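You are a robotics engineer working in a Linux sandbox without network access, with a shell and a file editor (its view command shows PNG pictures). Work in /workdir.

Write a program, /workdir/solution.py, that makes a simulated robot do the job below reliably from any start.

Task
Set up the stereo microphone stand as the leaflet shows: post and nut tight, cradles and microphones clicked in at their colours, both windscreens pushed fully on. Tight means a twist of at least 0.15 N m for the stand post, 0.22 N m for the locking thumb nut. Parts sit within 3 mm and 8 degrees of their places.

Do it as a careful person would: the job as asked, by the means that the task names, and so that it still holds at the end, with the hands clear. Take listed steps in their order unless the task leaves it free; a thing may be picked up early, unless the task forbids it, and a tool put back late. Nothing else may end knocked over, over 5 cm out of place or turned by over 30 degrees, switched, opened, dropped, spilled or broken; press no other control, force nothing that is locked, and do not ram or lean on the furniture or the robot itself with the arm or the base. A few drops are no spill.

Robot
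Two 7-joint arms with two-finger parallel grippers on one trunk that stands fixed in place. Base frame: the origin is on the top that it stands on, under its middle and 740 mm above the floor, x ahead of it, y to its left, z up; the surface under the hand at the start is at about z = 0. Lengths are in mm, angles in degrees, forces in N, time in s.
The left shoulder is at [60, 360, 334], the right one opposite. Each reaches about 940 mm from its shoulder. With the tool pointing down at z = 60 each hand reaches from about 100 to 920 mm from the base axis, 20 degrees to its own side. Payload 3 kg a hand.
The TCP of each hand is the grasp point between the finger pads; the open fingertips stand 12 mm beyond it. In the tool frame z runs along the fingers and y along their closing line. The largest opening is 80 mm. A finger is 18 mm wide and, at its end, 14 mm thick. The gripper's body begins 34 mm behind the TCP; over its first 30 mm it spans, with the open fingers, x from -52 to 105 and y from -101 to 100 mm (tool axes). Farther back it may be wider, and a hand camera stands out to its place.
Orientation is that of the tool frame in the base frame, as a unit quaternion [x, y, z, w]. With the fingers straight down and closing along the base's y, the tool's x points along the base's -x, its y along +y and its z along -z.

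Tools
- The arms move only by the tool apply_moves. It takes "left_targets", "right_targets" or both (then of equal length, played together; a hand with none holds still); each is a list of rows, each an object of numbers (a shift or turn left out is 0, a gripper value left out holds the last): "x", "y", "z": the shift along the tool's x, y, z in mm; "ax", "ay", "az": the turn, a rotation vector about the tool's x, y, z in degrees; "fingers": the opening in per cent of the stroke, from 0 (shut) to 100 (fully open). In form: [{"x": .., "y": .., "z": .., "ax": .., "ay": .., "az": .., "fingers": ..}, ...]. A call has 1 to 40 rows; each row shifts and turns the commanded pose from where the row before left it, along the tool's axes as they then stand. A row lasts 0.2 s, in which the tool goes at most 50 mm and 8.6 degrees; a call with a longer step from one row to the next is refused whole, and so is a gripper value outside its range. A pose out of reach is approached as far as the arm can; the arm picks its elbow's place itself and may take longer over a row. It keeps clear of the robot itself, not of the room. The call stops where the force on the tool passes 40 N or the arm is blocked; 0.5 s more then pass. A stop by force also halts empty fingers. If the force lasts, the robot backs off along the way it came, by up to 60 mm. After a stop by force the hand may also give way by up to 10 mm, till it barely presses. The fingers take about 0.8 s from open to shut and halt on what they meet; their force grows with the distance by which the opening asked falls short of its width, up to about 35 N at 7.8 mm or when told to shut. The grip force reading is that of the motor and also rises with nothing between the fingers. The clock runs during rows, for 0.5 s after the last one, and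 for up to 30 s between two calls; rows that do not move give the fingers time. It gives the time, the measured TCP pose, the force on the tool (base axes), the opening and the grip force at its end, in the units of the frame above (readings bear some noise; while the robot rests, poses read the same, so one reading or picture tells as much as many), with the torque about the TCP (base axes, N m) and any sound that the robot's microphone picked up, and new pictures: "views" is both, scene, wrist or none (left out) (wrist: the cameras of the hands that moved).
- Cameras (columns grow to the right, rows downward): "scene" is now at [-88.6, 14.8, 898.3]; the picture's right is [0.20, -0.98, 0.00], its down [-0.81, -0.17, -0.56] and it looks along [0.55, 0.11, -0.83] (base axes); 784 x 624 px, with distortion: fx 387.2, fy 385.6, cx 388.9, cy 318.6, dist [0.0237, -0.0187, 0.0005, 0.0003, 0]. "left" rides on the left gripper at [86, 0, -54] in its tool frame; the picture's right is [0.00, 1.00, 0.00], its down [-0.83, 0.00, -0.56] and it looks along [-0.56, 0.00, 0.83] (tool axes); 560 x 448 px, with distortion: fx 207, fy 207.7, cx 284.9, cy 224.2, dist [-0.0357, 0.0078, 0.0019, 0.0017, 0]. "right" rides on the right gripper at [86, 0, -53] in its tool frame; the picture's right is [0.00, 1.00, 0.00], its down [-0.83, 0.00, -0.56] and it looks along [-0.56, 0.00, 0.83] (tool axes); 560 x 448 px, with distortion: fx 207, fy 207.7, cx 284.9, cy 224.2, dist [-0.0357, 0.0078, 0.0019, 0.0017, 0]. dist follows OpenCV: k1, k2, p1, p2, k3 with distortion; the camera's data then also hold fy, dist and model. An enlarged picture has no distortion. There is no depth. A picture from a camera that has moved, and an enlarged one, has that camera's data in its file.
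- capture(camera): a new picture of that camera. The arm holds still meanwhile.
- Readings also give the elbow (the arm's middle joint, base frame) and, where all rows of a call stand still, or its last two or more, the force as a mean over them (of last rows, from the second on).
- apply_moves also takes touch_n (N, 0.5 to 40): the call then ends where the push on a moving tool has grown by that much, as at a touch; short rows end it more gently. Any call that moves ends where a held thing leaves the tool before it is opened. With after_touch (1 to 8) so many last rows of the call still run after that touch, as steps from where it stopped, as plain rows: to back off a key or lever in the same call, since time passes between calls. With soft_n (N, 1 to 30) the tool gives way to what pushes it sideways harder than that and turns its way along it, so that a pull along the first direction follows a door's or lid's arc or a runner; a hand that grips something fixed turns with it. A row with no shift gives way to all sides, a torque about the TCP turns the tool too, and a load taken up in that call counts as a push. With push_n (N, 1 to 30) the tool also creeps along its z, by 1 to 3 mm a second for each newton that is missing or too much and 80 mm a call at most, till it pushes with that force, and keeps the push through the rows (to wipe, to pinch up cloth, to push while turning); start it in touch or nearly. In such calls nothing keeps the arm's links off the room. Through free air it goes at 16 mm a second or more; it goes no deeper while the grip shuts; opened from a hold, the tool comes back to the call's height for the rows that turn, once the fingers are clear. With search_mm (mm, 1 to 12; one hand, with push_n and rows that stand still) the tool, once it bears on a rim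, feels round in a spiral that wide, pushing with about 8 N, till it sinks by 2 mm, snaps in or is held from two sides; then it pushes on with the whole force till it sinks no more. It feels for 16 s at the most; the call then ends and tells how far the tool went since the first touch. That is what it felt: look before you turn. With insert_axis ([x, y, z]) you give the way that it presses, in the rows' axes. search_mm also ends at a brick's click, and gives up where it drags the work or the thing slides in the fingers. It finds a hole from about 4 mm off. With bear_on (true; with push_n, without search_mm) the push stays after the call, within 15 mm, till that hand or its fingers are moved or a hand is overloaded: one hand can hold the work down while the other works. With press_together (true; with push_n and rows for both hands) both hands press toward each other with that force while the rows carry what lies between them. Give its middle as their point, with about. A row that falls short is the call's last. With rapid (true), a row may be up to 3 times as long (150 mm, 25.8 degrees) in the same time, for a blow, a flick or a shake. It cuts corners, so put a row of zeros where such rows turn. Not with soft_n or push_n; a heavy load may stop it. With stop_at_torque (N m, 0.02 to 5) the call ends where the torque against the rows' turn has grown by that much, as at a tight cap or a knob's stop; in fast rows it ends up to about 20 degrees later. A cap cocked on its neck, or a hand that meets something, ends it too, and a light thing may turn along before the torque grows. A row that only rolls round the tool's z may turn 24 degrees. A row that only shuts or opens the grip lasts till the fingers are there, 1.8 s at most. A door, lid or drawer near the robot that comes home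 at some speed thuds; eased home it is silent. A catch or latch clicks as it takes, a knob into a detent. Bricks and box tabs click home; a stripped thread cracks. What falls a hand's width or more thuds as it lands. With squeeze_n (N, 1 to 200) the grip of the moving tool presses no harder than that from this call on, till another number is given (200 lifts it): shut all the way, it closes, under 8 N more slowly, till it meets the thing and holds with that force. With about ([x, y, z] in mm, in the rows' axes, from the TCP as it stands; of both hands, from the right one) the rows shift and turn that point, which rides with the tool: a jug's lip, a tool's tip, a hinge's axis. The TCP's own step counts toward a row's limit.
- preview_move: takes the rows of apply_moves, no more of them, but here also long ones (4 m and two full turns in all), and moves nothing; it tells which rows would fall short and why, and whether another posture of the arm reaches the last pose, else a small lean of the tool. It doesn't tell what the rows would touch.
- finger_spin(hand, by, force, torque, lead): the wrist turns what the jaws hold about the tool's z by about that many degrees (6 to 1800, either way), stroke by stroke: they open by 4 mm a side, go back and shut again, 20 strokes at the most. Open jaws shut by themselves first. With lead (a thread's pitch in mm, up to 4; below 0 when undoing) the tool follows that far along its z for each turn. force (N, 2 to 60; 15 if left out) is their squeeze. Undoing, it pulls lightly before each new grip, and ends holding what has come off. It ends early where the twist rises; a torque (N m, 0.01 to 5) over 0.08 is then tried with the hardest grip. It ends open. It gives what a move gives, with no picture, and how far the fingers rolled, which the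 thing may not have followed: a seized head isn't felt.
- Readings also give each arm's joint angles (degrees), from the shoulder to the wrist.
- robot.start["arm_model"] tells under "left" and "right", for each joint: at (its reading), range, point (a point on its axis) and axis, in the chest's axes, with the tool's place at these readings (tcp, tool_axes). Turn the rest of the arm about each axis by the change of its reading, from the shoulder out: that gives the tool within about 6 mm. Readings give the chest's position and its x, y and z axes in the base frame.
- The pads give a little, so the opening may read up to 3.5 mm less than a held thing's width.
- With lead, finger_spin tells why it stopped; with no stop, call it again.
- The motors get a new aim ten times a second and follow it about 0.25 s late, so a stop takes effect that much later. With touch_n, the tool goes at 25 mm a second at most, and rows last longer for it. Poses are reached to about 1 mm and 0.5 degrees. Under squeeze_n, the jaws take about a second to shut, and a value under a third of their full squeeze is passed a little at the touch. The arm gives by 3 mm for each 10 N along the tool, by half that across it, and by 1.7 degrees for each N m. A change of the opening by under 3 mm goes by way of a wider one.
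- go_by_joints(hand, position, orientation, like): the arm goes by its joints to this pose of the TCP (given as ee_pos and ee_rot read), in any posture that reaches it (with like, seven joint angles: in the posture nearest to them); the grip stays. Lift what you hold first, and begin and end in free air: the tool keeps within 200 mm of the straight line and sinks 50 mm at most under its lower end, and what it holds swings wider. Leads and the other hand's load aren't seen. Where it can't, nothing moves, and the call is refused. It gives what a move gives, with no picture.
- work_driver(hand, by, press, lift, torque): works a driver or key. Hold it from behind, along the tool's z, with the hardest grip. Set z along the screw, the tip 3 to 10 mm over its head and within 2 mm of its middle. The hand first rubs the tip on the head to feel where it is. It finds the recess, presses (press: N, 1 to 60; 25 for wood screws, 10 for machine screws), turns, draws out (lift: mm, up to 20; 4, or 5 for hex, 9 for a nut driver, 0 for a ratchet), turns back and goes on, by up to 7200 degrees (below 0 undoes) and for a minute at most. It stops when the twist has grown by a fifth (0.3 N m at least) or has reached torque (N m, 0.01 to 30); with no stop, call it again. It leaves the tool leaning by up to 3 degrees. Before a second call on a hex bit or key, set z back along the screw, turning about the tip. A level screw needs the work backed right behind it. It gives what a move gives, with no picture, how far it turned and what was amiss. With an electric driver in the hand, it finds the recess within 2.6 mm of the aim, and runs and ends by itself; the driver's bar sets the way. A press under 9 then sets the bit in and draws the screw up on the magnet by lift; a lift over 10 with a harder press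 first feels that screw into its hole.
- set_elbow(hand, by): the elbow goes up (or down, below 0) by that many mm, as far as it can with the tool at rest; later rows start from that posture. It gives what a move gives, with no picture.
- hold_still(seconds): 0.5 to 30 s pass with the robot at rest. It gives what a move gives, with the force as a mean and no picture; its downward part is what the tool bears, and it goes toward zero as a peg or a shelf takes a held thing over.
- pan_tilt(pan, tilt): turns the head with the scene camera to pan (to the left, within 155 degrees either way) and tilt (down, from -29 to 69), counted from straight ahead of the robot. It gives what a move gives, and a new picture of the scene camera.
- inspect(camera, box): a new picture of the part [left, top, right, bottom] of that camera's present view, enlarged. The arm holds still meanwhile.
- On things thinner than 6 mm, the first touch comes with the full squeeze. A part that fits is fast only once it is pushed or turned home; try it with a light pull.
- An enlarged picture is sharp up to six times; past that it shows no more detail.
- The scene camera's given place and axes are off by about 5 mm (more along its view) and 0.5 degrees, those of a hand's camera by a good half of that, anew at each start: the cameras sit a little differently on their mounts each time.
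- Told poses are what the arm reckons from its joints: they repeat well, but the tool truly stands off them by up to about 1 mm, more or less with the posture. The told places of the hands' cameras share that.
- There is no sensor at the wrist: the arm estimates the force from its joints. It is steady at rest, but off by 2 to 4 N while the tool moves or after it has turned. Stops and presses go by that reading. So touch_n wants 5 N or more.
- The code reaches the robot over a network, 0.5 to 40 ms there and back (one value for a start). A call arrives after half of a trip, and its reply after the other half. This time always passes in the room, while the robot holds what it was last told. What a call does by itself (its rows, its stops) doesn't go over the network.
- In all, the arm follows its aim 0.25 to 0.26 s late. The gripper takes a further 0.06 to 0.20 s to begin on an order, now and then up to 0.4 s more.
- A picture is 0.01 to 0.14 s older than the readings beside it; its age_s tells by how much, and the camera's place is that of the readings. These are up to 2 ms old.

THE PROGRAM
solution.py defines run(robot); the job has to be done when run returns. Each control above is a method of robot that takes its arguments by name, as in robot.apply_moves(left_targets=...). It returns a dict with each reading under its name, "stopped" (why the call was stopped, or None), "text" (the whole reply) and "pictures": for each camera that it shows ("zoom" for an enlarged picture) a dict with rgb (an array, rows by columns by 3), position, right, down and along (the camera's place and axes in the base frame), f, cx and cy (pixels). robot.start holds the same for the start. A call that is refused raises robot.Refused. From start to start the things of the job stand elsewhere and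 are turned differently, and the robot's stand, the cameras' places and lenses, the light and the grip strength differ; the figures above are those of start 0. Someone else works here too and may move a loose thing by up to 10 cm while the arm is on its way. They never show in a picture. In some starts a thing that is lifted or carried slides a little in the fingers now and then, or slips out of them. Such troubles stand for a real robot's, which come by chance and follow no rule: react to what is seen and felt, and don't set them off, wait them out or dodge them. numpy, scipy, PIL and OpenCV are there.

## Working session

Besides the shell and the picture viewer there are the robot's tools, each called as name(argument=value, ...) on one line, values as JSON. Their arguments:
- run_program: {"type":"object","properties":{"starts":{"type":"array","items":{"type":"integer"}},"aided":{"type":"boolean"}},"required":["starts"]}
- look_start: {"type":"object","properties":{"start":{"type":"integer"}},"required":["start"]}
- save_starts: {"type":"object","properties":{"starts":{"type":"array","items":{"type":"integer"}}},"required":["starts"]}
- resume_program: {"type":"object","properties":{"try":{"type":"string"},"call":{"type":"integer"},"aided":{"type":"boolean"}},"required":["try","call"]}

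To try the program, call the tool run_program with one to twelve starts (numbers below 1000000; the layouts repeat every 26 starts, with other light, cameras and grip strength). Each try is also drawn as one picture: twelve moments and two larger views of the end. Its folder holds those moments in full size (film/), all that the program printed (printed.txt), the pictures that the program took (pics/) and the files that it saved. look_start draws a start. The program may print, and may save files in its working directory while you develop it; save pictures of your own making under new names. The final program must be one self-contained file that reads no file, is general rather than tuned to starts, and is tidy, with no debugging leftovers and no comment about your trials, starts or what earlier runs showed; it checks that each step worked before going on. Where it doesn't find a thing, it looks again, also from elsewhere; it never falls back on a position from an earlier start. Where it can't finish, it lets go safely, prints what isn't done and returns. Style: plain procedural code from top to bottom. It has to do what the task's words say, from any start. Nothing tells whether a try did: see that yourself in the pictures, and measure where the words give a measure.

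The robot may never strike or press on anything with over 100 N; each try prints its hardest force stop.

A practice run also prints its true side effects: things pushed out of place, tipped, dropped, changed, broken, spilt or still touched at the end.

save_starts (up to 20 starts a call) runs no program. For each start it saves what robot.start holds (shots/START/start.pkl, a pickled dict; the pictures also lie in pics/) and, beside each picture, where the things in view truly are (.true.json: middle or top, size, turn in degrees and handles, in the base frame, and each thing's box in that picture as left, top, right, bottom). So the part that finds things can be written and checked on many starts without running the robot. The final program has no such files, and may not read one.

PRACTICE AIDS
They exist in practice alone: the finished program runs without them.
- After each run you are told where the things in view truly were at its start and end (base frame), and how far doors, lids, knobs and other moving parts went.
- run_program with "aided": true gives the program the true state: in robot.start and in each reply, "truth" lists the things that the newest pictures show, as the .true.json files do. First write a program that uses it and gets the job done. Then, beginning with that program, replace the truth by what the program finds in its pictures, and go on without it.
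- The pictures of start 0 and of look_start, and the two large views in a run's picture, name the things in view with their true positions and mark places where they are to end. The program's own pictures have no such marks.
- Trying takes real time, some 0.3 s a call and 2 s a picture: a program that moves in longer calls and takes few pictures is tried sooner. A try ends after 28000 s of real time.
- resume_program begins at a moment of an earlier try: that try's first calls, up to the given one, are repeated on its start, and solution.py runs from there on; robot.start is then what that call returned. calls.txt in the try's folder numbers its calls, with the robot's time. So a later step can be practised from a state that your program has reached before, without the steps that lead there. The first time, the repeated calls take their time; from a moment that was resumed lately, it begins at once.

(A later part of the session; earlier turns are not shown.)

```bash
cd /workdir; cat src/00_head.py src/10_geometry.py src/20_shapes.py src/25_parts.py
```

```text
"""Sets up the stereo microphone stand in the leaflet's order.

Lengths are in mm, angles in degrees, and a frame is a 4 x 4 matrix. Parts are found by
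their colours and measured by fitting their edges to enlarged pictures.
"""
import re
from itertools import product
from types import SimpleNamespace

import cv2
import numpy as np
from numpy.linalg import inv, norm
from scipy.spatial import ConvexHull
from scipy.spatial.transform import Rotation as Rot

UP = np.array([0.0, 0.0, 1.0])
SIDE = {'left': 1, 'right': -1}
OTHER = {'left': 'right', 'right': 'left'}
STROKE = 80.0
BOARD_TOP = 9.0
SURE = 0.55


class Setback(Exception):
    """A step did not work out and may be tried again."""


# ---------------------------------------------------------------- geometry

def frame(p=(0, 0, 0), R=None):
    T = np.eye(4)
    T[:3, 3] = p
    if R is not None:
        T[:3, :3] = R
    return T


def turn(axis, degrees):
    return frame(R=Rot.from_euler(axis, degrees, degrees=True).as_matrix())


def twist(v):
    """Frame from a shift (mm) and a rotation vector (degrees)."""
    return frame(v[:3], cv2.Rodrigues(np.radians(np.asarray(v[3:], float)))[0])


def untwist(T):
    return np.r_[T[:3, 3], Rot.from_matrix(T[:3, :3]).as_rotvec(degrees=True)]


def carry(T, P):
    return np.asarray(P, float) @ T[:3, :3].T + T[:3, 3]


def raised(T, dz):
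    return frame((0, 0, dz)) @ T


def unit(v):
    v = np.asarray(v, float)
    return v / (norm(v, axis=-1, keepdims=True) + 1e-12)


def wrap(a, period=360.0):
    return (a + period / 2) % period - period / 2


def bearing(v):
    return float(np.degrees(np.arctan2(v[1], v[0])))


def angle(a, b):
    return float(np.degrees(np.arccos(np.clip(unit(a) @ unit(b), -1, 1))))


def swing(a, b):
    """The least rotation that takes direction a to direction b."""
    return twist(np.r_[0, 0, 0, unit(np.cross(a, b)) * angle(a, b)])


def project(view, P, C=None):
    """Pixels of base frame points; C overrides the camera's frame."""
    C = view['C'] if C is None else C
    q = (np.asarray(P, float) - C[:3, 3]) @ C[:3, :3]
    depth = np.maximum(q[..., 2], 1.0)
    x, y = q[..., 0] / depth, q[..., 1] / depth
    if view['dist'] is not None:
        k1, k2, p1, p2, k3 = view['dist']
        r2 = np.minimum(x * x + y * y, 3.2)
        g = 1 + r2 * (k1 + r2 * (k2 + r2 * k3))
        x, y = (x * g + 2 * p1 * x * y + p2 * (r2 + 2 * x * x),
                y * g + 2 * p2 * x * y + p1 * (r2 + 2 * y * y))
    return np.stack([view['cx'] + view['f'] * x, view['cy'] + view['fy'] * y], -1)


def sight(view, pixels, z):
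    """Where the lines of sight through these pixels meet the level z."""
    K = np.array([[view['f'], 0, view['cx']], [0, view['fy'], view['cy']], [0, 0, 1]])
    n = cv2.undistortPoints(np.asarray(pixels, float).reshape(-1, 1, 2), K, view['dist'])[:, 0]
    d = np.c_[n, np.ones(len(n))] @ view['C'][:3, :3].T
    eye = view['C'][:3, 3]
    return eye + d * ((z - eye[2]) / np.minimum(d[:, 2:], -1e-3))


# ------------------------------------------------------------------ shapes
# A shape lists edge points with their directions, round flanks (whose outline depends on
# the view), convex solids, points spread over these solids, and coloured patches of skin.

def new_shape(**facts):
    return dict(points=np.zeros((0, 3)), along=np.zeros((0, 3)), cloud=np.zeros((0, 3)),
                flanks=[], solids=[], skin=[], **facts)


def add_edge(shape, points, along):
    shape['points'] = np.vstack([shape['points'], points])
    shape['along'] = np.vstack([shape['along'], np.broadcast_to(along, np.shape(points))])


def add_line(shape, a, b, n):
    a, b = np.array(a, float), np.array(b, float)
    add_edge(shape, a + np.linspace(0.1, 0.9, n)[:, None] * (b - a), unit(b - a))


def add_rectangle(shape, x, y, z, n):
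    for s in (-1, 1):
        add_line(shape, (s * x, -y, z), (s * x, y, z), n)
        add_line(shape, (-x, s * y, z), (x, s * y, z), n)


def circle(r, z, n):
    a = (np.arange(n) + 0.5) * 2 * np.pi / n
    return np.c_[r * np.cos(a), r * np.sin(a), np.full(n, float(z))]


def circles(n, *profile):
    return np.vstack([circle(r, z, n) for r, z in profile])


def add_circles(shape, n, *profile):
    for r, z in profile:
        add_edge(shape, circle(r, z, n), np.cross(UP, circle(1, 0, n)))


def lattice(xs, ys, zs):
    return np.stack(np.meshgrid(xs, ys, zs, indexing='ij'), -1).reshape(-1, 3).astype(float)


def spread(reach, step):
    return np.arange(-int(reach / step), int(reach / step) + 1) * step


def add_solid(shape, corners):
    hull = ConvexHull(corners)
    shape['solids'].append(np.unique(hull.equations.round(5), axis=0))
    mix = np.array([(i, j, 24 - i - j) for i in range(25) for j in range(25 - i)]) / 24
    points = np.vstack([corners, (mix @ corners[hull.simplices]).reshape(-1, 3)])
    first = np.unique((points / 4).round() @ (1, 1e3, 1e6), return_index=True)[1]
    shape['cloud'] = np.vstack([shape['cloud'], points[first]])


def add_cylinder(shape, r, z0, z1, n):
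    shape['flanks'].append((r, z0, z1, n))
    add_solid(shape, circles(20, (r, z0), (r, z1)))


def add_box(shape, xs, ys, zs, spacing):
    corners = lattice(xs, ys, zs)
    add_solid(shape, corners)
    for i, bit in product(range(8), (1, 2, 4)):
        if not i & bit:
            a, b = corners[i], corners[i | bit]
            add_line(shape, a, b, int(norm(b - a) / spacing) + 2)


def middle(shape, T):
    return carry(T, UP * (shape['cloud'][:, 2].min() + shape['cloud'][:, 2].max()) / 2)


def hidden(solids, P, eye, grow=-0.12):
    """Which points have one of the solids between them and the eye."""
    out = np.zeros(len(P), bool)
    for faces in solids:
        room = grow - faces[:, 3] - P @ faces[:, :3].T
        rate = (eye - P) @ faces[:, :3].T
        t = room / np.where(np.abs(rate) < 1e-9, 1e-9, rate)
        enter = np.where(rate < 0, t, 0).max(1)
        leave = np.where(rate >= 0, t, 1).min(1)
        out |= np.maximum(enter, 0) < np.minimum(leave, 1)
    return out


def inside(view, pixels, margin=4):
    rows, cols = view['rgb'].shape[:2]
    return ((pixels > margin) & (pixels < (cols - 1 - margin, rows - 1 - margin))).all(-1)


def visible(view, shape, T, P, C):
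    """Which of the shape's points are in the picture and behind nothing that is known."""
    placed = carry(T, P)
    seen = inside(view, project(view, placed, C))
    seen[seen] = ~hidden(shape['solids'], P[seen], carry(inv(T), C[:3, 3]))
    for screen, back in view['screens']:
        if screen is not shape:
            seen[seen] = ~hidden(screen['solids'], carry(back, placed[seen]),
                                 carry(back, C[:3, 3]), 0.3)
    return seen


def edges_seen(view, shape, T, C):
    """Edge points and directions, in the shape's frame, that the view shows."""
    eye = carry(inv(T), C[:3, 3])
    P, D = [shape['points']], [shape['along']]
    for r, z0, z1, n in shape['flanks']:
        if norm(eye[:2]) > 1.5 * r:
            for side in (-1, 1):
                a = np.arctan2(eye[1], eye[0]) + side * np.arccos(r / norm(eye[:2]))
                z = z0 + np.linspace(0.1, 0.9, n) * (z1 - z0)
                P.append(lattice(r * np.cos(a), r * np.sin(a), z))
                D.append(np.tile(UP, (n, 1)))
    P, D = np.vstack(P), np.vstack(D)
    keep = visible(view, shape, T, P, C) & (np.abs((unit(P - eye) * D).sum(1)) < 0.97)
    return P[keep], D[keep]


# --------------------------------------------------------------- the parts
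# Each has its own axis along z. It looks the same after a turn by `period` about that
# axis, and `ups` are its directions that can point up when it lies loose, likeliest first.
# A grip is a cost, the width between the fingers and the tool's frame in the part's frame.

def grips(across, z, pitches, cost=0.0, spin=0):
    return [(cost, across, frame(UP * z) @ turn('z', spin) @ turn('y', 180 + pitch))
            for pitch in pitches]


def add_telltale(shape, waist, r):
    """Mark the circle on its lower end that tells a part from itself turned over at its waist."""
    shape['over'] = frame(2 * waist * UP) @ turn('x', 180)
    shape['telltale'] = new_shape()
    add_circles(shape['telltale'], 48, (r, 0))


def foot_shape():
    s = new_shape(period=0, ups=[UP])
    add_circles(s, 48, (4, 42), (5, 30.6), (13, 30), (13, 24), (69.8, 9.8), (69.8, 2))
    add_solid(s, circles(20, (4, 42), (4, 38)))
    add_cylinder(s, 5, 30.6, 40.5, 10)
    add_cylinder(s, 13, 24, 30, 6)
    add_solid(s, circles(32, (69.8, 0), (69.8, 10), (13, 24)))
    s['skin'] = [('dark', circles(12, (62, 12.5), (35, 19)))]
    return s


def post_shape():
    s = new_shape(period=0, ups=[UP, (1, 0, 0)])
    add_circles(s, 48, (4, 114), (11.9, 89.6), (11.9, 0.3))
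    add_solid(s, circles(20, (4, 114), (4, 110)))
    add_cylinder(s, 5, 90, 111.8, 16)
    add_cylinder(s, 11.95, 0, 89.6, 40)
    s['skin'] = [('metal', circles(8, (2, 114), (8.5, 90)))]
    s['grips'] = grips(23.5, 84, [0]) + grips(23.5, 78, (-45, -30, 30, 45), 2)
    return s


def ring_shape():
    s = new_shape(period=0, ups=[UP])
    add_circles(s, 48, (16, 9), (16, 0), (5.4, 9))
    add_cylinder(s, 16, 0, 9, 6)
    s['skin'] = [('blue', circles(12, (9, 9), (13, 9)))]
    s['grips'] = grips(32, 13.2, [0]) + grips(32, 15, (-30, -15, 15, 30), 2)
    return s


def bar_shape():
    s = new_shape(period=360, ups=[UP])
    add_box(s, (-100, 100), (-14, 14), (0, 8), 3)
    add_circles(s, 32, (5.7, 8))
    for end in (-1, 1):
        add_box(s, (end * 70.15, end * 79.85), (-4.85, 4.85), (8, 20), 1.5)
        for x in (40, 56):
            add_line(s, (end * x, -14, 8), (end * x, 14, 8), 12)
    s['skin'] = [('red', lattice((45, 51), (-8, 0, 8), 8)),
                 ('white', lattice((-45, -51), (-8, 0, 8), 8))]
    s['grips'] = grips(28, 13.5, [0]) + grips(28, 13.5, [0], spin=180)
    return s


def nut_shape():
    s = new_shape(period=0, ups=[UP])
    add_circles(s, 48, (16, 16), (16, 5), (5.3, 16))
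    add_cylinder(s, 16, 5, 16, 6)
    add_solid(s, circles(20, (10, 0), (10, 5)))
    add_telltale(s, 10.5, 10)
    s['skin'] = [('metal', circles(12, (9, 16), (13, 16)))]
    s['grips'] = grips(31.5, 15, [0]) + grips(31.5, 17, (-30, -15, 15, 30), 4)
    return s


def cradle_shape(colour):
    s = new_shape(period=180, ups=[UP])
    add_box(s, (-10.9, 10.9), (-10.9, 10.9), (0, 14.2), 3)
    add_solid(s, lattice((-13.5, 13.5), (-16, 16), (14.2, 22.2)))
    add_rectangle(s, 13.5, 16, 14.2, 10)
    for side in (-1, 1):
        add_solid(s, lattice((side * 12, side * 13.5), (-16, 16), (22.2, 38)))
        add_line(s, (side * 13.5, -16, 38), (side * 13.5, 16, 38), 14)
        add_line(s, (-5, side * 16, 22.2), (5, side * 16, 22.2), 6)
        for y in (-16, 16):
            add_line(s, (side * 13.5, y, 14.2), (side * 13.5, y, 38), 10)
    s['skin'] = [(colour, np.vstack([lattice((-13.5, 13.5), (-11, 0, 11), (19, 33)),
                                     lattice((-7, 7), (-11, 0, 11), (14.2, 22.3)),
                                     lattice((-8, 0, 8), (-16, 16), 18)]))]
    s['grips'] = grips(27, 28, spread(45, 15), spin=90) + grips(32, 23, [0], 4)
    return s


def microphone_shape(colour):
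    s = new_shape(period=0, ups=[(1, 0, 0)])
    add_circles(s, 40, *[(10, z) for z in (-60, -52, -30, 45.5, 64)])
    add_cylinder(s, 10, -60, 64, 60)
    s['skin'] = [(colour, circles(12, (10, -46), (10, -36))),
                 ('dark', circles(12, (10, 51), (10, 58)))]
    s['grips'] = [(cost, across, G @ frame((0, 0, -3)))
                  for z in (-52, -47, -40, -34, -29, -14, 0, 14, 29, 34, 40, 47, 52)
                  for cost, across, G in grips(20, z, (-105, -90, -75, 75, 90, 105), abs(z) / 8)]
    return s


def windscreen_shape():
    s = new_shape(period=0, ups=[(1, 0, 0)])
    add_circles(s, 48, (17.9, 0), (12.3, 0), (16.9, 43.8))
    add_cylinder(s, 17.9, 0, 38, 24)
    add_solid(s, circles(20, (18, 38), (16.9, 43.8), (8, 48)))
    add_telltale(s, 22, 12.3)
    s['skin'] = [('dark', circles(12, (18, 6), (18, 21), (18, 36)))]
    s['grips'] = [(cost, across, G @ frame((0, 0, -5)))
                  for cost, across, G in grips(36, 26, (45, 75, 90))]
    return s


def caddy_shape():
    s = new_shape(period=360, ups=[UP])
    add_rectangle(s, 129.5, 99.5, 5, 60)
    for x, y in product((25, 85), (-4, -64)):
        add_box(s, (x - 5, x + 5), (y - 13.5, y + 13.5), (5, 12), 5)
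        for wall in (y - 12.5, y + 12.5):
            add_solid(s, lattice((x - 5, x + 5), (wall - 1.5, wall + 1.5), (12, 19)))
    add_solid(s, circles(12, (5, 5), (5, 17)) + (-90, 60, 0))
    s['skin'] = [('wood', lattice((-122, 122), (-92, -30, 30, 92), 5))]
    return s


SHAPES = {'foot': foot_shape(), 'post': post_shape(), 'ring': ring_shape(), 'bar': bar_shape(),
          'nut': nut_shape(), 'red cradle': cradle_shape('red'),
          'white cradle': cradle_shape('white'), 'red microphone': microphone_shape('red'),
          'white microphone': microphone_shape('white'), 'first windscreen': windscreen_shape(),
          'second windscreen': windscreen_shape(), 'caddy': caddy_shape()}

# For each part: what it sits on, its frame there, and how far it slides on to get there.
IN_CRADLE = frame((0, 0, 32.5), [[0, -1, 0], [0, 0, -1], [1, 0, 0]])
SEATS = {'post': ('foot', frame(UP * 30), 12), 'ring': ('post', frame(UP * 90), 24),
         'bar': ('post', frame(UP * 99), 15), 'nut': ('post', frame(UP * 107), 7),
         'red cradle': ('bar', frame((75, 0, 9)), 11),
         'white cradle': ('bar', frame((-75, 0, 9)), 11),
         'red microphone': ('red cradle', IN_CRADLE, 13),
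         'white microphone': ('white cradle', IN_CRADLE, 13),
         'first windscreen': ('red microphone', frame(UP * 32), 32),
         'second windscreen': ('white microphone', frame(UP * 32), 32)}

# How far each part of the stand is likely to be shifted and turned from where it is expected.
FREEDOM = {'foot': (3, 3, 0.3, 0, 0, 0), 'post': (3, 3, 2, 0, 0, 0), 'ring': (2, 2, 2, 0, 0, 0),
           'bar': (3, 3, 1, 0.1, 0.1, 3), 'nut': (3, 3, 2, 0, 0, 0),
           'cradle': (3, 3, 1, 0.2, 0.2, 3), 'microphone': (3, 3, 1, 0.9, 0.9, 3),
           'windscreen': (5, 5, 1, 0.9, 0.9, 2)}

# For each thread: the twist that counts as tight (N m), and its length. The pitch is common.
THREADS = {'post': (0.15, 4.8), 'nut': (0.22, 6.2)}
PITCH = 1.5


def fingers_shape(opening):
    """The fingers' edges in the tool's frame."""
    s = new_shape()
    for side in (-1, 1):
        for a, b, n in (((-8.8, 0.5, -5.6), (-8.8, 7.5, -5.6), 10),
                        ((8.8, 0.5, -5.6), (8.8, 7.5, -5.6), 10),
                        ((-8.8, 8.49, -5.6), (8.8, 8.49, -5.6), 16),
                        ((8.8, 9.45, -6), (8.8, 9.45, 8), 16),
                        ((8.8, 14.31, -6), (8.8, 14.31, 8), 16),
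                        ((-8.8, -0.08, -5.6), (-4.5, -0.08, -5.6), 6),
                        ((-9, 11.33, -10), (-10.2, 17.87, -20), 14),
                        ((9, 10.56, -10), (10.2, 15.94, -20), 14),
                        ((9, 18.31, -10), (10.2, 23.41, -20), 14)):
            add_line(s, *(np.array([a, b]) + (0, opening / 2, 0)) * (1, side, 1), n)
    return s


def finger_boxes(opening):
    """The room that the fingers need as they come in, as pairs of corners in the tool's frame."""
    boxes = np.array([((-9, 0, -37), (9, 14.5, 12)), ((-9.5, 8, -37), (9.5, 20, -8)),
                      ((-10, 9, -37), (10, 22.5, -13)),
                      ((-11, 10, -37), (11, 27.5, -18))]) + (0, opening / 2, 0)
    return np.sort(np.vstack([boxes, boxes * (1, -1, 1)]), axis=1)


# The same for the gripper's body, its back, its camera and the wrist.
HAND_BOXES = np.array([((-22, -102, -200), (22, 102, -34)), ((-32, -102, -200), (32, 102, -60)),
                       ((-53, -20, -150), (0, 20, -48)), ((0, -25, -150), (108, 25, -50)),
                       ((-48, -48, -280), (48, 48, -105))], float)


def shape_of(boxes):
    return dict(solids=[np.c_[np.vstack([-np.eye(3), np.eye(3)]), np.r_[low, -high]]
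                        for low, high in boxes])
```

```bash
cd /workdir; cat src/30_fitting.py src/40_finding.py
```

```text
# ------------------------------------------------- fitting shapes to pictures

def sample(image, pixels):
    u = pixels.reshape(pixels.shape[0], -1, 2).astype(np.float32)
    out = cv2.remap(image, u, None, cv2.INTER_LINEAR, borderMode=cv2.BORDER_REPLICATE)
    return out.reshape(pixels.shape[:-1] + (-1,))


def smoothed(view, sigma):
    """The picture blurred, with dark tones stretched."""
    key = ('smooth', sigma)
    if key not in view:
        view[key] = cv2.GaussianBlur(np.sqrt(view['rgb'].astype(np.float32) + 4), (0, 0), sigma)
    return view[key]


def edge_field(view, sigma):
    """Each pixel's edge direction, as a doubled angle of length 0 to 1."""
    key = ('field', sigma)
    if key not in view:
        image = smoothed(view, sigma)
        gx = cv2.Sobel(image, cv2.CV_32F, 1, 0, scale=sigma / 8)
        gy = cv2.Sobel(image, cv2.CV_32F, 0, 1, scale=sigma / 8)
        xx, yy, xy = (gx * gx).sum(2), (gy * gy).sum(2), (gx * gy).sum(2)
        size = xx + yy + 1e-9
        strength = np.sqrt(size) / (np.sqrt(size) + 0.5)
        view[key] = np.dstack([xx - yy, 2 * xy]) * (strength / size)[..., None]
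    return view[key]


def pixels_per_mm(view, point):
    return view['f'] / max((point - view['C'][:3, 3]) @ view['C'][:3, 2], 20.0)


def edge_scores(view, shape, T, shifts, step, most=140):
    """How well the picture's edges suit the shape at T, for each shift of it."""
    P, D = edges_seen(view, shape, T, view['C'])
    if len(P) < 12:
        return np.zeros(len(shifts))
    pick = np.linspace(0, len(P) - 1, min(len(P), most)).astype(int)
    P, D = carry(T, P[pick]), D[pick] @ T[:3, :3].T
    t = unit(project(view, P + 0.1 * D) - project(view, P))
    want = np.c_[t[:, 1] ** 2 - t[:, 0] ** 2, -2 * t[:, 0] * t[:, 1]]
    sigma = max(0.5 * step * pixels_per_mm(view, P.mean(0)), 1.0)
    field = edge_field(view, float(1.4 ** round(np.log(sigma) / np.log(1.4))))
    scores = []
    for i in range(0, len(shifts), 2000):
        pixels = project(view, P + shifts[i:i + 2000, None])
        scores.append(((sample(field, pixels) * want).sum(2) * inside(view, pixels, 0)).mean(1))
    return np.concatenate(scores)


def find_edges(view, shape, T, C, reach):
    """Look across each edge of the shape, within reach mm, for the picture's edge."""
    P, D = edges_seen(view, shape, T, C)
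    if len(P) < 6:
        return None
    u = project(view, carry(T, P), C)
    t = unit(project(view, carry(T, P + 0.1 * D), C) - u)
    n = t[:, ::-1] * (1, -1)
    scale = pixels_per_mm(view, carry(T, P).mean(0))
    half = int(np.ceil(2 * max(reach * scale, 2.0)))
    d = np.arange(-half - 2, half + 3) / 2
    across = u[:, None] + d[:, None] * n[:, None]
    image = smoothed(view, 0.9)
    tone = sum(sample(image, across + k * t[:, None]) for k in (-1.5, 0, 1.5)) / 3
    slope = norm(tone[:, 2:] - tone[:, :-2], axis=2)
    mid, d = slope[:, 1:-1], d[2:-2]
    peak = (mid >= slope[:, :-2]) & (mid >= slope[:, 2:])
    k = (peak * mid / (mid + 0.6) * np.exp(-0.7 * (2 * d / half) ** 2)).argmax(1)
    i = np.arange(len(P))
    a, b, c = slope[i, k], slope[i, k + 1], slope[i, k + 2]
    off = d[k] + np.clip(0.25 * (c - a) / np.maximum(2 * b - a - c, 1e-6), -0.5, 0.5)
    weight = peak[i, k] * b ** 2 / (b ** 2 + 0.15 ** 2)
    return dict(P=P, at=u + off[:, None] * n, n=n, weight=weight, scale=scale)


def adjust(scene, give, reaches):
    """Robust least squares on edges.

    scene(x) lists (view, shape, shape frame, camera frame) for the unknowns x, and
    give is their expected size. Returns x and each entry's share of edges met."""
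    give = np.asarray(give, float)
    free = np.flatnonzero(give)
    x = np.zeros(len(give))

    def misses(x, marks):
        return [((project(view, carry(T, m['P']), C) - m['at']) * m['n']).sum(1) / m['scale']
                if m else np.zeros(0) for (view, _, T, C), m in zip(scene(x), marks)]

    for reach in reaches:
        marks = [find_edges(*entry, reach) for entry in scene(x)]
        if not any(marks):
            return x, np.zeros(len(marks))
        weight = np.concatenate([m['weight'] for m in marks if m])
        pixel = np.concatenate([np.full(len(m['P']), 1 / m['scale']) for m in marks if m])
        miss = np.concatenate(misses(x, marks))
        J = np.stack([(np.concatenate(misses(x + 0.01 * e, marks)) - miss) / 0.01
                      for e in np.eye(len(x))[free]], 1)
        step = np.zeros(len(free))
        for width in (0.8, 0.5, 0.3, 0.3):
            tolerance = np.maximum(width * reach, 0.6 * pixel)
            w = weight / (1 + ((miss + J @ step) / tolerance) ** 2) ** 2 / (0.15 + pixel) ** 2
            step = np.linalg.solve(J.T @ (J * w[:, None]) + np.diag(give[free] ** -2.0),
                                   -J.T @ (w * miss) - x[free] / give[free] ** 2)
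        x[free] += step
    met = [(m['weight'] * (np.abs(e) < 0.15 + 0.8 / m['scale'])).mean() if m else 0.0
           for m, e in zip(marks, misses(x, marks))]
    return x, np.array(met)


def refit(views, shape, T, give, reaches, axes=None):
    """Fit T to the views, letting it shift and turn by about `give` in the frame `axes`."""
    axes = frame(middle(shape, T)) if axes is None else axes
    local = inv(axes) @ T
    x, met = adjust(lambda x: [(v, shape, axes @ twist(x) @ local, v['C']) for v in views],
                    give, reaches)
    return axes @ twist(x) @ local, met.min()


# ------------------------------------------------- finding parts in pictures

def board_tone(view, spots):
    """The green of the board as this camera shows it, from spots that mostly lie on it."""
    pixels = project(view, spots)
    tones = sample(smoothed(view, 1.4), pixels[inside(view, pixels)][None])[0] ** 2
    greenness = tones[:, 1] / tones[:, 0]
    return np.median(tones[greenness >= np.percentile(greenness, 65)], axis=0)


def colour_map(view, colour):
    """How much each pixel has this colour, from 0 to 1."""
    if colour not in view:
        tone = smoothed(view, 1.4) ** 2 / view['board tone'] * np.float32([0.86, 1, 0.93])
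        r, g, b = np.moveaxis(np.log(tone), 2, 0)
        not_green = 3 * (r - g + 0.105)
        margins = {'red': [r - g - 0.42, r - b - 0.42],
                   'blue': [b - r - 0.5],
                   'white': [g + 0.2, not_green, 0.25 - np.abs(r - b)],
                   'dark': [-0.12 - g, not_green, 0.3 - np.abs(r - b)],
                   'metal': [not_green, 0.5 - np.abs(r - b)],
                   'wood': [r - b - 0.3, 0.42 - (r - g)],
                   'green': [-not_green, g - b + 0.1, g + 0.7]}[colour]
        view[colour] = np.clip(0.5 + np.min(margins, axis=0) / 0.2, 0, 1)
    return view[colour]


def colour_scores(view, shape, T, shifts):
    """How well the picture's colours suit the shape at T, for each shift of it."""
    if view['board tone'] is None:
        return np.ones(len(shifts))
    scores = []
    for colour, P in shape['skin']:
        P = P[visible(view, shape, T, P, view['C'])]
        if len(P):
            pixels = project(view, carry(T, P) + shifts[:, None])
            scores.append(sample(colour_map(view, colour), pixels).mean((1, 2)))
    return np.min(scores, axis=0) if scores else np.zeros(len(shifts))


def match(view, shape, frames, shifts, step):
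    """The score and the frame that suit the picture best, of these frames and shifts."""
    best = (0.0, frames[0])
    for T in frames:
        colours = colour_scores(view, shape, T, shifts)
        keep = colours > 0.25
        if keep.any():
            scores = np.sqrt(colours[keep]) * edge_scores(view, shape, T, shifts[keep], step)
            if scores.max() > best[0]:
                best = (scores.max(), frame(shifts[keep][scores.argmax()]) @ T)
    return best


def yaw_step(shape):
    return np.degrees(5 / np.ptp(shape['cloud'], axis=0).max())


def spun(shape, T, pivot, reach):
    """T turned about the vertical in steps, as far as that changes its looks."""
    if abs(T[2, 2]) > 0.99:
        reach = min(reach, shape['period'] / 2)
    return [frame(pivot) @ turn('z', yaw) @ frame(-pivot) @ T
            for yaw in spread(reach, max(yaw_step(shape), 3.0))]


def share_in_view(view, shape, T):
    return inside(view, project(view, carry(T, shape['points']))).mean()


def telltale_score(views, shape, T):
    """How plainly the shape's telltale is there (up to 0.5) or is missing (down to -0.5)."""
    views = [view for view in views if angle(view['C'][:3, 3] - T[:3, 3], T[:3, 2]) > 105]
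    if not views:
        return 0.0
    return refit(views, shape['telltale'], T, (1, 1, 1, 0, 0, 0), (1.5, 1, 0.7), T)[1] - 0.5


def polish(views, shape, T):
    """Fit a loose part closely; gives how sure the fit is, from 0 to 1, and the frame."""
    afar = norm(views[0]['C'][:3, 3] - T[:3, 3]) > 600
    give = (5, 5, 0.2, 0.3, 0.3, 5) if afar else (5, 5, 4, 3, 3, 5)
    T, met = refit(views, shape, T, give, (3, 2, 1.5, 1, 0.7))
    if 'over' in shape:
        over, over_met = refit(views, shape, T @ shape['over'], give, (3, 2, 1.5, 1, 0.7))
        if telltale_score(views, shape, over) > telltale_score(views, shape, T):
            T, met = over, over_met
    colours = max(colour_scores(view, shape, T, np.zeros((1, 3)))[0] for view in views)
    return met * min(1.0, 2 * colours), T


def find_near(view, shape, T, reach):
    """Find a loose part that lies within some mm of T."""
    shifts = lattice(spread(reach, 2), spread(reach, 2), 0)
    _, T = match(view, shape, spun(shape, T, middle(shape, T), reach), shifts, 2)
    return polish([view], shape, T)


def find_anywhere(view, shape, up, spots):
    """The likeliest finds of a part that lies on one of the spots with this direction up."""
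    colour, patch = shape['skin'][0]
    rest = swing(up, UP) @ frame(-patch.mean(0))
    spots = spots - UP * carry(rest, shape['cloud'])[:, 2].min()
    pixels = project(view, spots)
    spots, pixels = spots[inside(view, pixels)], pixels[inside(view, pixels)].astype(int)
    near = cv2.dilate(colour_map(view, colour), np.ones((15, 15), np.uint8))
    spots = spots[near[pixels[:, 1], pixels[:, 0]] > 0.6]
    tiles = (spots[:, :2] // 90) @ (1, 1000)
    finds = []
    for tile in np.unique(tiles):
        group = spots[tiles == tile]
        centre = group.mean(0)
        frames = spun(shape, frame(centre) @ rest, centre, 180)
        finds.append(match(view, shape, frames, group - centre, 3))
    finds.sort(key=lambda find: -find[0])
    frames = [T for score, T in finds if score > 0.1 and share_in_view(view, shape, T) > 0.8]
    return [polish([view], shape, T) for T in frames[:4]]


def find_slab(view, colour, area, reach):
    """The middle of the largest rectangle of this colour about a frame, with x along its length."""
    xs, ys = spread(reach[0], 4), spread(reach[1], 4)
    spots = carry(area, lattice(xs, ys, 0)).reshape(len(xs), len(ys), 3)
    mask = sample(colour_map(view, colour), project(view, spots))[..., 0] > 0.5
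    mask = cv2.morphologyEx(mask.astype(np.uint8), cv2.MORPH_OPEN, np.ones((3, 3), np.uint8))
    count, labels, stats, _ = cv2.connectedComponentsWithStats(mask)
    if count < 2:
        raise Setback(f'no {colour} surface is in view')
    spots = spots[labels == 1 + stats[1:, cv2.CC_STAT_AREA].argmax()]
    centre, size, yaw = cv2.minAreaRect(spots[:, :2].astype(np.float32))
    return frame(np.r_[centre, area[2, 3]]) @ turn('z', yaw if size[0] > size[1] else yaw + 90)
```

```bash
cd /workdir; cat src/50_arms.py src/55_cameras.py src/60_planning.py src/65_survey.py
```

```text
# ------------------------------------------------------------ moving the arms

def call(job, control, **arguments):
    """Use one of the robot's controls, and keep its readings and the clips' sounds."""
    try:
        reply = getattr(job.robot, control)(**arguments)
    except job.robot.Refused as refusal:
        raise Setback(f'{control} was refused: {refusal}')
    job.readings.update({k: v for k, v in reply.items() if k.startswith(tuple(SIDE))})
    for line in re.findall(r'heard:.*', reply['text']):
        job.sounds += re.findall(r'snap|click|pop', line)
    return reply


def tool(job, hand):
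    return frame(job.readings[hand + '_ee_pos'] + job.offset[hand],
                 Rot.from_quat(job.readings[hand + '_ee_rot']).as_matrix())


def width(job, hand):
    return job.readings[hand + '_gripper_width']


def downward(point, yaw):
    """A tool frame with the fingers straight down."""
    return frame(point) @ turn('z', yaw) @ turn('y', 180)


def yaw_of(T):
    return bearing(-(swing(T[:3, 2], -UP) @ T)[:3, 0])


def from_shoulder(job, hand, point):
    return np.asarray(point)[:2] - job.robot.start['arm_model'][hand]['point'][0][:2]


def heading(job, hand, point):
    return bearing(from_shoulder(job, hand, point))


def wrist_angle(job, hand, T):
    """About what the last joint reads at this tool frame; its range's middle is -45."""
    return wrap(SIDE[hand] * (yaw_of(T) - heading(job, hand, T[:3, 3])) + 45) - 45


def way(A, B, pace, swivel=0.0):
    """Frames, a row apart, that lead straight from A to B, swivelling about the vertical."""
    rest = untwist(inv(turn('z', swivel) @ A) @ B)[3:]
    shift = B[:3, 3] - A[:3, 3]
    n = int(max(norm(shift) / pace, (abs(swivel) + norm(rest)) / min(8.3, pace))) + 1
    return [frame(A[:3, 3] + t * shift,
                  (turn('z', t * swivel) @ A @ twist(np.r_[0, 0, 0, t * rest]))[:3, :3])
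            for t in np.arange(1, n + 1) / n]


def play(job, hand, frames, opening=None, rest=0, **options):
    """Lead the commanded pose through these frames, then rest for some rows."""
    steps = [untwist(inv(A) @ B) for A, B in zip([job.aim[hand]] + frames, frames)]
    rows = [dict(zip(('x', 'y', 'z', 'ax', 'ay', 'az'), step.tolist())) for step in steps]
    rows += [{} for _ in range(rest)]
    if opening is not None:
        rows[0]['fingers'] = float(np.clip(100 * opening / STROKE, 0, 100))
    for i in range(0, len(rows), 40):
        reply = call(job, 'apply_moves', **{hand + '_targets': rows[i:i + 40]}, **options)
        if reply['stopped']:
            job.aim[hand] = tool(job, hand)
            raise Setback(f'the {hand} arm stopped: {reply["stopped"]}')
    if frames:
        job.aim[hand] = frames[-1]


def glide(job, hand, T, pace=45.0, swivel=0.0, **options):
    """Go straight to T through free air, and learn what the arm falls short by."""
    play(job, hand, way(job.aim[hand], T, pace, swivel), **options)
    miss = untwist(inv(T) @ tool(job, hand))
    job.aim[hand] = T @ twist(miss * (0.4 if norm(miss) < 1.5 else 1.0))
    if norm(miss) > 8:
        raise Setback(f'the {hand} arm does not reach {T[:3, 3].round()}')


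def settle(job, hand, T):
    """Go to T as exactly as the arm can."""
    for _ in range(5):
        glide(job, hand, T, pace=6.0, rest=1)
        if norm(tool(job, hand)[:3, 3] - T[:3, 3]) < 0.45:
            return


def set_fingers(job, hand, opening):
    play(job, hand, [], opening=opening, rest=3)
    if norm(tool(job, hand)[:3, 3] - job.aim[hand][:3, 3]) > 1.2:
        job.aim[hand] = tool(job, hand)


def feel(job, hand, T):
    """Take a short step to T; gives the force on the tool once it rests."""
    play(job, hand, way(job.aim[hand], T, 1.5), rest=3)
    return np.array(job.readings[hand + '_contact_force'])


def swing_arm(job, hand, T, like):
    """Go to T by the joints, into the posture nearest to these joint angles."""
    reply = call(job, 'go_by_joints', hand=hand, position=(T[:3, 3] - job.offset[hand]).tolist(),
                 orientation=Rot.from_matrix(T[:3, :3]).as_quat().tolist(), like=like)
    job.aim[hand] = tool(job, hand)
    if reply['stopped']:
        raise Setback(f'the {hand} arm stopped: {reply["stopped"]}')


def swivel_to(job, hand, T):
    """The turn about the vertical to T that keeps the last joint within its range."""
    A = job.aim[hand]
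    roll = wrist_angle(job, hand, T) - job.readings[hand + '_joint angles'][6]
    rough = SIDE[hand] * roll + heading(job, hand, T[:3, 3]) - heading(job, hand, A[:3, 3])
    return rough + wrap(yaw_of(T) - yaw_of(A) - rough)


# ------------------------------------------------------------ taking pictures

def told_view(picture):
    axes = np.array([picture['right'], picture['down'], picture['along']]).T
    return dict(C=frame(picture['position'], Rot.from_matrix(axes).as_matrix()),
                f=picture['f'], fy=picture.get('fy', picture['f']), cx=picture['cx'],
                cy=picture['cy'], dist=picture.get('dist'), rgb=picture['rgb'], screens=[])


def screens(job, camera):
    """What may hide an edge from this camera: the stand, the hands and what they hold."""
    things = [(SHAPES[name], job.place[name]) for name in job.stand]
    for hand in SIDE:
        T = tool(job, hand)
        things.append((shape_of(finger_boxes(width(job, hand))), T))
        if hand != camera:
            things.append((shape_of(HAND_BOXES), T))
        if hand in job.held:
            name, grip = job.held[hand]
            things.append((SHAPES[name], T @ inv(grip)))
    return [(shape, inv(T)) for shape, T in things]


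def zoom(job, camera, points, margin, colours=True):
    """An enlarged picture of these points, with a margin in mm around them."""
    lens = dict(job.lens[camera])
    told = tool(job, camera) @ job.mount[camera] if camera in SIDE else lens['C']
    lens['C'] = told @ job.fix[camera]
    size = np.array(lens['rgb'].shape[1::-1])
    pixels = project(lens, points)
    pad = margin * pixels_per_mm(lens, points.mean(0))
    low, high = np.clip([pixels.min(0) - pad, pixels.max(0) + pad], 0, size)
    half = size * max(((high - low) / size).max(), 1 / 6) / 2
    centre = np.clip((low + high) / 2, half, size - half)
    box = [int(v) for v in np.r_[centre - half, centre + half]]
    view = told_view(call(job, 'inspect', camera=camera, box=box)['pictures']['zoom'])
    view['C'] = frame(job.offset[camera]) @ view['C'] @ job.fix[camera]
    view['board tone'] = job.tone[camera] if colours else None
    view['screens'] = screens(job, camera)
    return view


def outline(job, name):
    return carry(job.place[name], SHAPES[name]['cloud'])


# --------------------------------------------------- planning grips and ways

def ground(job, P):
    """The height of the table, the board, the caddy or the bar's rest under these points."""
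    z = np.zeros(len(P))
    for T, half, top in ((job.board, (170, 405), 0), (job.place.get('caddy'), (132, 102), 5),
                         (job.bar_rest, (60, 29), 12)):
        if T is not None:
            z[(np.abs(carry(inv(T), P)[:, :2]) < half).all(1)] = BOARD_TOP + top
    return z


def obstacles(job, without=None):
    """Points on all things, and on the leaflet that leans back from the board's near edge."""
    leaflet = job.board @ frame((-182, 0, 0)) @ turn('y', -30)
    return np.vstack([carry(leaflet, lattice(0, spread(300, 12), np.arange(0, 310, 12)))]
                     + [outline(job, name) for name in job.place if name != without])


def gap(boxes, T, cloud):
    """The least distance, up to 30 mm, from boxes in the frame T to the points."""
    P = carry(inv(T), cloud)
    P = P[((P > boxes[:, 0].min(0) - 30) & (P < boxes[:, 1].max(0) + 30)).all(1), None]
    outside = np.maximum(np.maximum(boxes[:, 0] - P, P - boxes[:, 1]), 0)
    return norm(outside, axis=2).min(initial=30.0)


def strain(job, hand, T):
    """How awkward a tool frame is for the arm; infinite beyond its range."""
    lean = angle(T[:3, 2], -UP)
    roll = wrist_angle(job, hand, T)
    reach = norm(from_shoulder(job, hand, carry(T, (0, 0, -207))))
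    if lean > 65 or abs(roll + 45) > 148 - lean / 2 or not 180 < reach < 795:
        return np.inf
    return lean / 12 + abs(roll) / 200 + ((roll + 45) / 125) ** 6


def easiest(job, hand, name, T, grip, openings, cloud):
    """The cost and the tool frame of the best way to hold a part at T by this grip."""
    fingers = np.vstack([finger_boxes(opening) for opening in openings])
    corners = np.vstack([lattice(*box.T) for box in np.vstack([fingers, HAND_BOXES + 3 * UP])])
    spins = range(0, 360, SHAPES[name]['period'] or 15)
    options = [(strain(job, hand, X), X) for X in (T @ turn('z', a) @ grip for a in spins)]
    best = (np.inf, None)
    for cost, X in sorted(options, key=lambda option: option[0]):
        if cost >= best[0]:
            break
        P = carry(X, corners)
        lift = max(0.0, (ground(job, P) + 1.2 - P[:, 2]).max())
        X = raised(X, lift)
        room = np.array([gap(fingers, X, cloud), gap(HAND_BOXES, X, cloud)])
        if lift < 5.5 and room.min() > 0.3:
            cost += lift + ((10, 30) / np.minimum(room, (10, 30))).sum() - 2
            cost += sum(4 for F in job.bad_grips if norm(untwist(inv(F) @ X)) < 10)
            best = min(best, (cost, X), key=lambda option: option[0])
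    return best


def plan_grip(job, hand, name, goal):
    """The cost, tool frame, opening and width of the best grip, if it can be one for the goal."""
    cloud = obstacles(job, name)
    best = (np.inf, None, None, None)
    for base, across, grip in sorted(SHAPES[name]['grips'], key=lambda grip: grip[0]):
        if base >= best[0] or gap(HAND_BOXES, grip, SHAPES[name]['cloud']) < 2:
            continue
        base += min(60, easiest(job, hand, name, goal, grip, (across, across + 10), cloud)[0] / 3)
        for slack, extra in ((20, 0.0), (14, 0.5), (9, 1.5), (5, 4.0)):
            if base + extra < best[0]:
                openings = (across, across + slack)
                cost, T = easiest(job, hand, name, job.place[name], grip, openings, cloud)
                if base + extra + cost < best[0]:
                    best = (base + extra + cost, T, across + slack, across)
    return best


def bulk(job, hand):
    """Boxes around the hand and what it holds."""
    boxes = [HAND_BOXES, [((-11, -68, -37), (11, 68, 12))]]
    if hand in job.held:
        name, grip = job.held[hand]
        P = carry(inv(grip), SHAPES[name]['cloud'])
        boxes.append([(P.min(0), P.max(0))])
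    return np.vstack(boxes)


def headroom(job, hand, frames, room=15):
    """How far these tool frames have to be raised to be clear of everything."""
    boxes, cloud = bulk(job, hand), obstacles(job)
    for lift in range(0, 300, 15):
        if all(gap(boxes, raised(T, lift), cloud) > room for T in frames):
            return lift
    raise Setback(f'the {hand} hand has no clear way')


def travel(job, hand, T, opening=None, rest=0):
    """Go to T: up as far as needed, across and down."""
    swivel = swivel_to(job, hand, T)
    A, B = job.aim[hand], T
    if headroom(job, hand, way(A, B, 25, swivel)):
        level = max(A[2, 3], B[2, 3])
        A, B = raised(A, level - A[2, 3]), raised(B, level - B[2, 3])
        lift = headroom(job, hand, way(A, B, 25, swivel))
        A, B = raised(A, lift), raised(B, lift)
    if A[2, 3] > job.aim[hand][2, 3] + 1:
        glide(job, hand, A)
    if B[2, 3] > T[2, 3] + 1:
        glide(job, hand, B, swivel=swivel, opening=opening)
        glide(job, hand, T, pace=35, rest=rest)
    else:
        glide(job, hand, T, swivel=swivel, opening=opening, rest=rest)


def aside(job, hand):
    """The hand's resting place, out of the head camera's view of the board."""
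    point = (450, 440 * SIDE[hand], 330)
    return downward(point, heading(job, hand, point))


def park(job, hand):
    """Take the hand aside, with its elbow upright."""
    T = aside(job, hand)
    away = norm(untwist(inv(T) @ job.aim[hand])) > 10
    aloft = hand not in job.held and job.aim[hand][2, 3] > 280
    if away and not aloft:
        travel(job, hand, T)
    if away and aloft or abs(job.readings[hand + '_joint angles'][2]) > 12:
        swing_arm(job, hand, T, [-10, -25, 0, 145, 0, 60, 0])


def overlook(job, hand, point):
    """Bring the hand's camera above a point."""
    T = downward(point + 160 * UP, heading(job, hand, point)) @ frame((-25, 0, 0))
    T = T @ frame((max(0.0, norm(from_shoulder(job, hand, T[:3, 3])) - 720), 0, 0))
    travel(job, hand, raised(T, headroom(job, hand, [T], 20)), opening=STROKE, rest=2)


# ----------------------------------------------------- looking over the bench

def nearest_hand(job, point):
    return min(SIDE, key=lambda hand: norm(from_shoulder(job, hand, point)))


def taken(job, name, T):
    """Whether another part is known to be where this one seems to be."""
    core = middle(SHAPES[name], T)
    P = core + 0.6 * (carry(T, SHAPES[name]['cloud'][::7]) - core)
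    for other, where in job.place.items():
        if other != name and other != 'caddy':
            Q = carry(inv(where), P)
            within = [(Q @ s[:, :3].T + s[:, 3] < 0).all(1) for s in SHAPES[other]['solids']]
            if np.any(within, axis=0).mean() > 0.35:
                return True
    return False


def find_again(job, views, name, reach):
    """Look for a thing where it was last seen; gives its frame, or None."""
    shape, T = SHAPES[name], job.place[name]
    view = max(views, key=lambda view: share_in_view(view, shape, T))
    sure, T = find_near(view, shape, T, reach)
    return T if sure > SURE else None


def find_afresh(job, views, name):
    """Look for a part all over the board and beside it; gives its frame, or None."""
    shape = SHAPES[name]
    spots = carry(job.board, lattice(np.arange(-195, 160, 3), spread(560, 3), 0))
    on_rest = name == 'bar' and job.bar_rest is None
    spots[:, 2] = BOARD_TOP + 12 if on_rest else ground(job, spots)
    best = (-np.inf, None)
    for up in shape['ups']:
        for view in views:
            for sure, T in find_anywhere(view, shape, up, spots):
                doubt = sum(0.25 for p in job.misses[name] if norm(p - middle(shape, T)) < 10)
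                if sure > SURE and sure - doubt > best[0] and not taken(job, name, T):
                    best = (sure - doubt, T)
        if best[0] > 0.75:
            break
    return best[1]


def head_views(job):
    for hand in SIDE:
        park(job, hand)
    thirds = [lattice((-190, 190), (y - 190, y + 190), (0, 40)) for y in (280, 0, -280)]
    return [zoom(job, 'scene', carry(job.board, third), 0) for third in thirds]


def hand_views(job):
    """Pictures of the whole board and its surroundings from the hands' cameras."""
    views = []
    for hand in SIDE:
        for x, y in ((0, 440), (-60, 260), (80, 260), (80, 80), (-60, 80)):
            point = carry(job.board, (x, y * SIDE[hand], 0))
            overlook(job, hand, point + 90 * UP)
            views.append(zoom(job, hand, point + circle(190, 0, 12), 0))
        park(job, hand)
    return views


def move_stand(job, move):
    for name in job.stand:
        job.place[name] = move @ job.place[name]


def unseat(job, name):
    """Count a part as loose again."""
    job.stand.remove(name)
    job.done.discard(name)


def follow_stand(job):
    """Notice if the stand has been moved, and move what is known of it along."""
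    foot = job.place['foot']
    view = zoom(job, 'scene', carry(foot, circles(12, (190, 0), (190, 130))), 0)
    shifts = lattice(spread(110, 3), spread(110, 3), 0)
    scores = np.sqrt(colour_scores(view, SHAPES['foot'], foot, shifts)) * sum(
        edge_scores(view, SHAPES[name], job.place[name], shifts, 3) for name in job.stand[:2])
    if scores.max() > 1.2 * scores[norm(shifts, axis=1) < 7].max():
        move = frame(shifts[scores.argmax()])
        if 'bar' in job.stand:
            bar = move @ job.place['bar']
            _, bar = match(dict(view, screens=[]), SHAPES['bar'],
                           spun(SHAPES['bar'], bar, bar[:3, 3], 180),
                           lattice(spread(6, 2), spread(6, 2), 0), 2)
            move = bar @ inv(job.place['bar'])
        move_stand(job, move)


def survey(job, wanted):
    """Bring the places of all things up to date, and make sure of the wanted one."""
    views = head_views(job)
    loose = [name for name in SHAPES if name not in job.stand and name != 'caddy']
    for name in loose:
        T = find_again(job, views, name, 8) if name in job.place else None
        job.place.pop(name, None)
        if T is not None:
            job.place[name] = T
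    if job.stand:
        follow_stand(job)
    for name in job.stand[1:]:
        T = find_afresh(job, views, name) if job.misses[name] else None
        if T is not None and norm((T - job.place[name])[:3, 3]) > 50:
            unseat(job, name)
            job.place[name] = T
    for name in loose:
        T = job.place[name] if name in job.place else find_afresh(job, views, name)
        if name == wanted and (T is None or len(job.misses[name]) > 1):
            T = find_afresh(job, hand_views(job), name)
        if T is not None:
            job.place[name] = T
    if job.bar_rest is None:
        job.bar_rest = job.place.get('bar')
    if wanted not in job.place:
        raise Setback(f'the {wanted} is not to be seen')


def find_bench(job):
    """Find the board and the caddy, and learn how each camera shows the board's green."""
    for hand in SIDE:
        T = aside(job, hand)
        glide(job, hand, T, swivel=swivel_to(job, hand, T), opening=STROKE)
    job.lens['scene'] = told_view(call(job, 'pan_tilt', pan=0, tilt=56)['pictures']['scene'])
    within_reach = lattice(np.arange(350, 700, 10), spread(400, 10), BOARD_TOP)
    job.tone = {camera: board_tone(lens, within_reach) for camera, lens in job.lens.items()}
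    view = dict(job.lens['scene'], C=job.lens['scene']['C'] @ job.fix['scene'])
    view['board tone'] = job.tone['scene']
    board = find_slab(view, 'green', frame((550, 0, BOARD_TOP)), (400, 700))
    job.board = frame(board[:3, 3]) @ turn('z', wrap(bearing(board[:, 0]), 90))
    caddy = raised(find_slab(view, 'wood', raised(job.board, 5), (156, 385)), -5)
    view = zoom(job, 'scene', carry(caddy, SHAPES['caddy']['points']), 20)
    finds = [find_near(view, SHAPES['caddy'], caddy @ turn('z', yaw), 10) for yaw in (0, 180)]
    job.place['caddy'] = max(finds, key=lambda find: find[0])[1]


def calibrate(job, hand):
    """Learn how a hand's camera sits, from the fingers and from four sides of the foot's stud."""
    foot, fingers = SHAPES['foot'], fingers_shape(STROKE)
    overlook(job, hand, middle(foot, job.place['foot']))
    T = tool(job, hand)
    tips = [zoom(job, hand, carry(T, lattice((-10, 10), (side * 36, side * 64), (-18, 10))), 0)
            for side in (-1, 1)]
    tips = [dict(view, screens=[]) for view in tips]
    shifts = lattice(spread(7, 0.7), spread(7, 0.7), spread(15, 1.4))
    scores = sum(edge_scores(v, fingers, T, -shifts @ v['C'][:3, :3].T, 0.8, 60) for v in tips)
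    rough = frame(shifts[scores.argmax()])
    x, _ = adjust(lambda x: [(v, fingers, T, v['C'] @ rough @ twist(x)) for v in tips],
                  (3, 3, 3, 0.3, 0.3, 0.3), (1, 0.7, 0.5, 0.3, 0.2))
    job.fix[hand] = job.fix[hand] @ rough @ twist(x)
    tips = [dict(view, C=view['C'] @ rough @ twist(x)) for view in tips]

    views = [zoom(job, hand, outline(job, 'foot'), 35)]
    sure, F = find_near(views[0], foot, job.place['foot'], 36)
    if sure < 0.4:
        raise Setback('the foot is not where it was')
    F = job.place['foot'] = frame(np.r_[F[:2, 3], BOARD_TOP])
    stud = carry(F, 33 * UP)
    for roll, pitch, ahead in ((70, 20, (0, 0, 90)), (-30, -12, (20, 25, 110)),
                               (-130, 15, (0, 0, 90))):
        yaw = heading(job, hand, stud) + SIDE[hand] * roll
        X = downward(stud, yaw) @ turn('y', pitch) @ inv(frame(ahead))
        travel(job, hand, raised(X, headroom(job, hand, [X], 20)), rest=2)
        views.append(zoom(job, hand, stud + circles(12, (14, -10), (6, 10)), 9))
    x, met = adjust(lambda x: [(v, fingers, T, v['C'] @ twist(x[:6])) for v in tips]
                    + [(v, foot, frame(x[6:]) @ F, v['C'] @ twist(x[:6])) for v in views],
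                    (1, 1, 1, 0.3, 0.3, 0.3, 3, 3, 3), (2, 1.5, 1, 0.7, 0.5, 0.5))
    if met[:2].max() < 0.5 or np.median(met[2:]) < 0.5:
        raise Setback(f'the {hand} camera could not be calibrated')
    job.fix[hand] = job.fix[hand] @ twist(x[:6])
    return F[:3, 3] + x[6:]


def get_ready(job):
    """Find the bench, and make the three cameras agree on where the foot stands.

    The foot's frame is turned so that both hands will have room at the microphones."""
    find_bench(job)
    survey(job, 'foot')
    seen = {'scene': job.place['foot'][:3, 3]}
    for hand in SIDE:
        seen[hand] = calibrate(job, hand)
        park(job, hand)
    if norm(seen['left'] - seen['right']) > 6:
        raise Setback('the foot was moved')
    foot = np.r_[(seen['left'] + seen['right'])[:2] / 2, BOARD_TOP]
    for hand in SIDE:
        job.offset[hand] = job.offset[hand] + foot - seen[hand]
        job.aim[hand] = frame(foot - seen[hand]) @ job.aim[hand]
    C = job.lens['scene']['C'] @ job.fix['scene']
    job.fix['scene'] = job.fix['scene'] @ swing(*carry(inv(C), [seen['scene'], foot]))
    yaw = np.clip((norm(from_shoulder(job, 'left', foot)) - 720) / 8, -30, 0)
    job.place, job.stand, job.bar_rest = {'foot': frame(foot) @ turn('z', yaw)}, ['foot'], None
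    find_bench(job)
```

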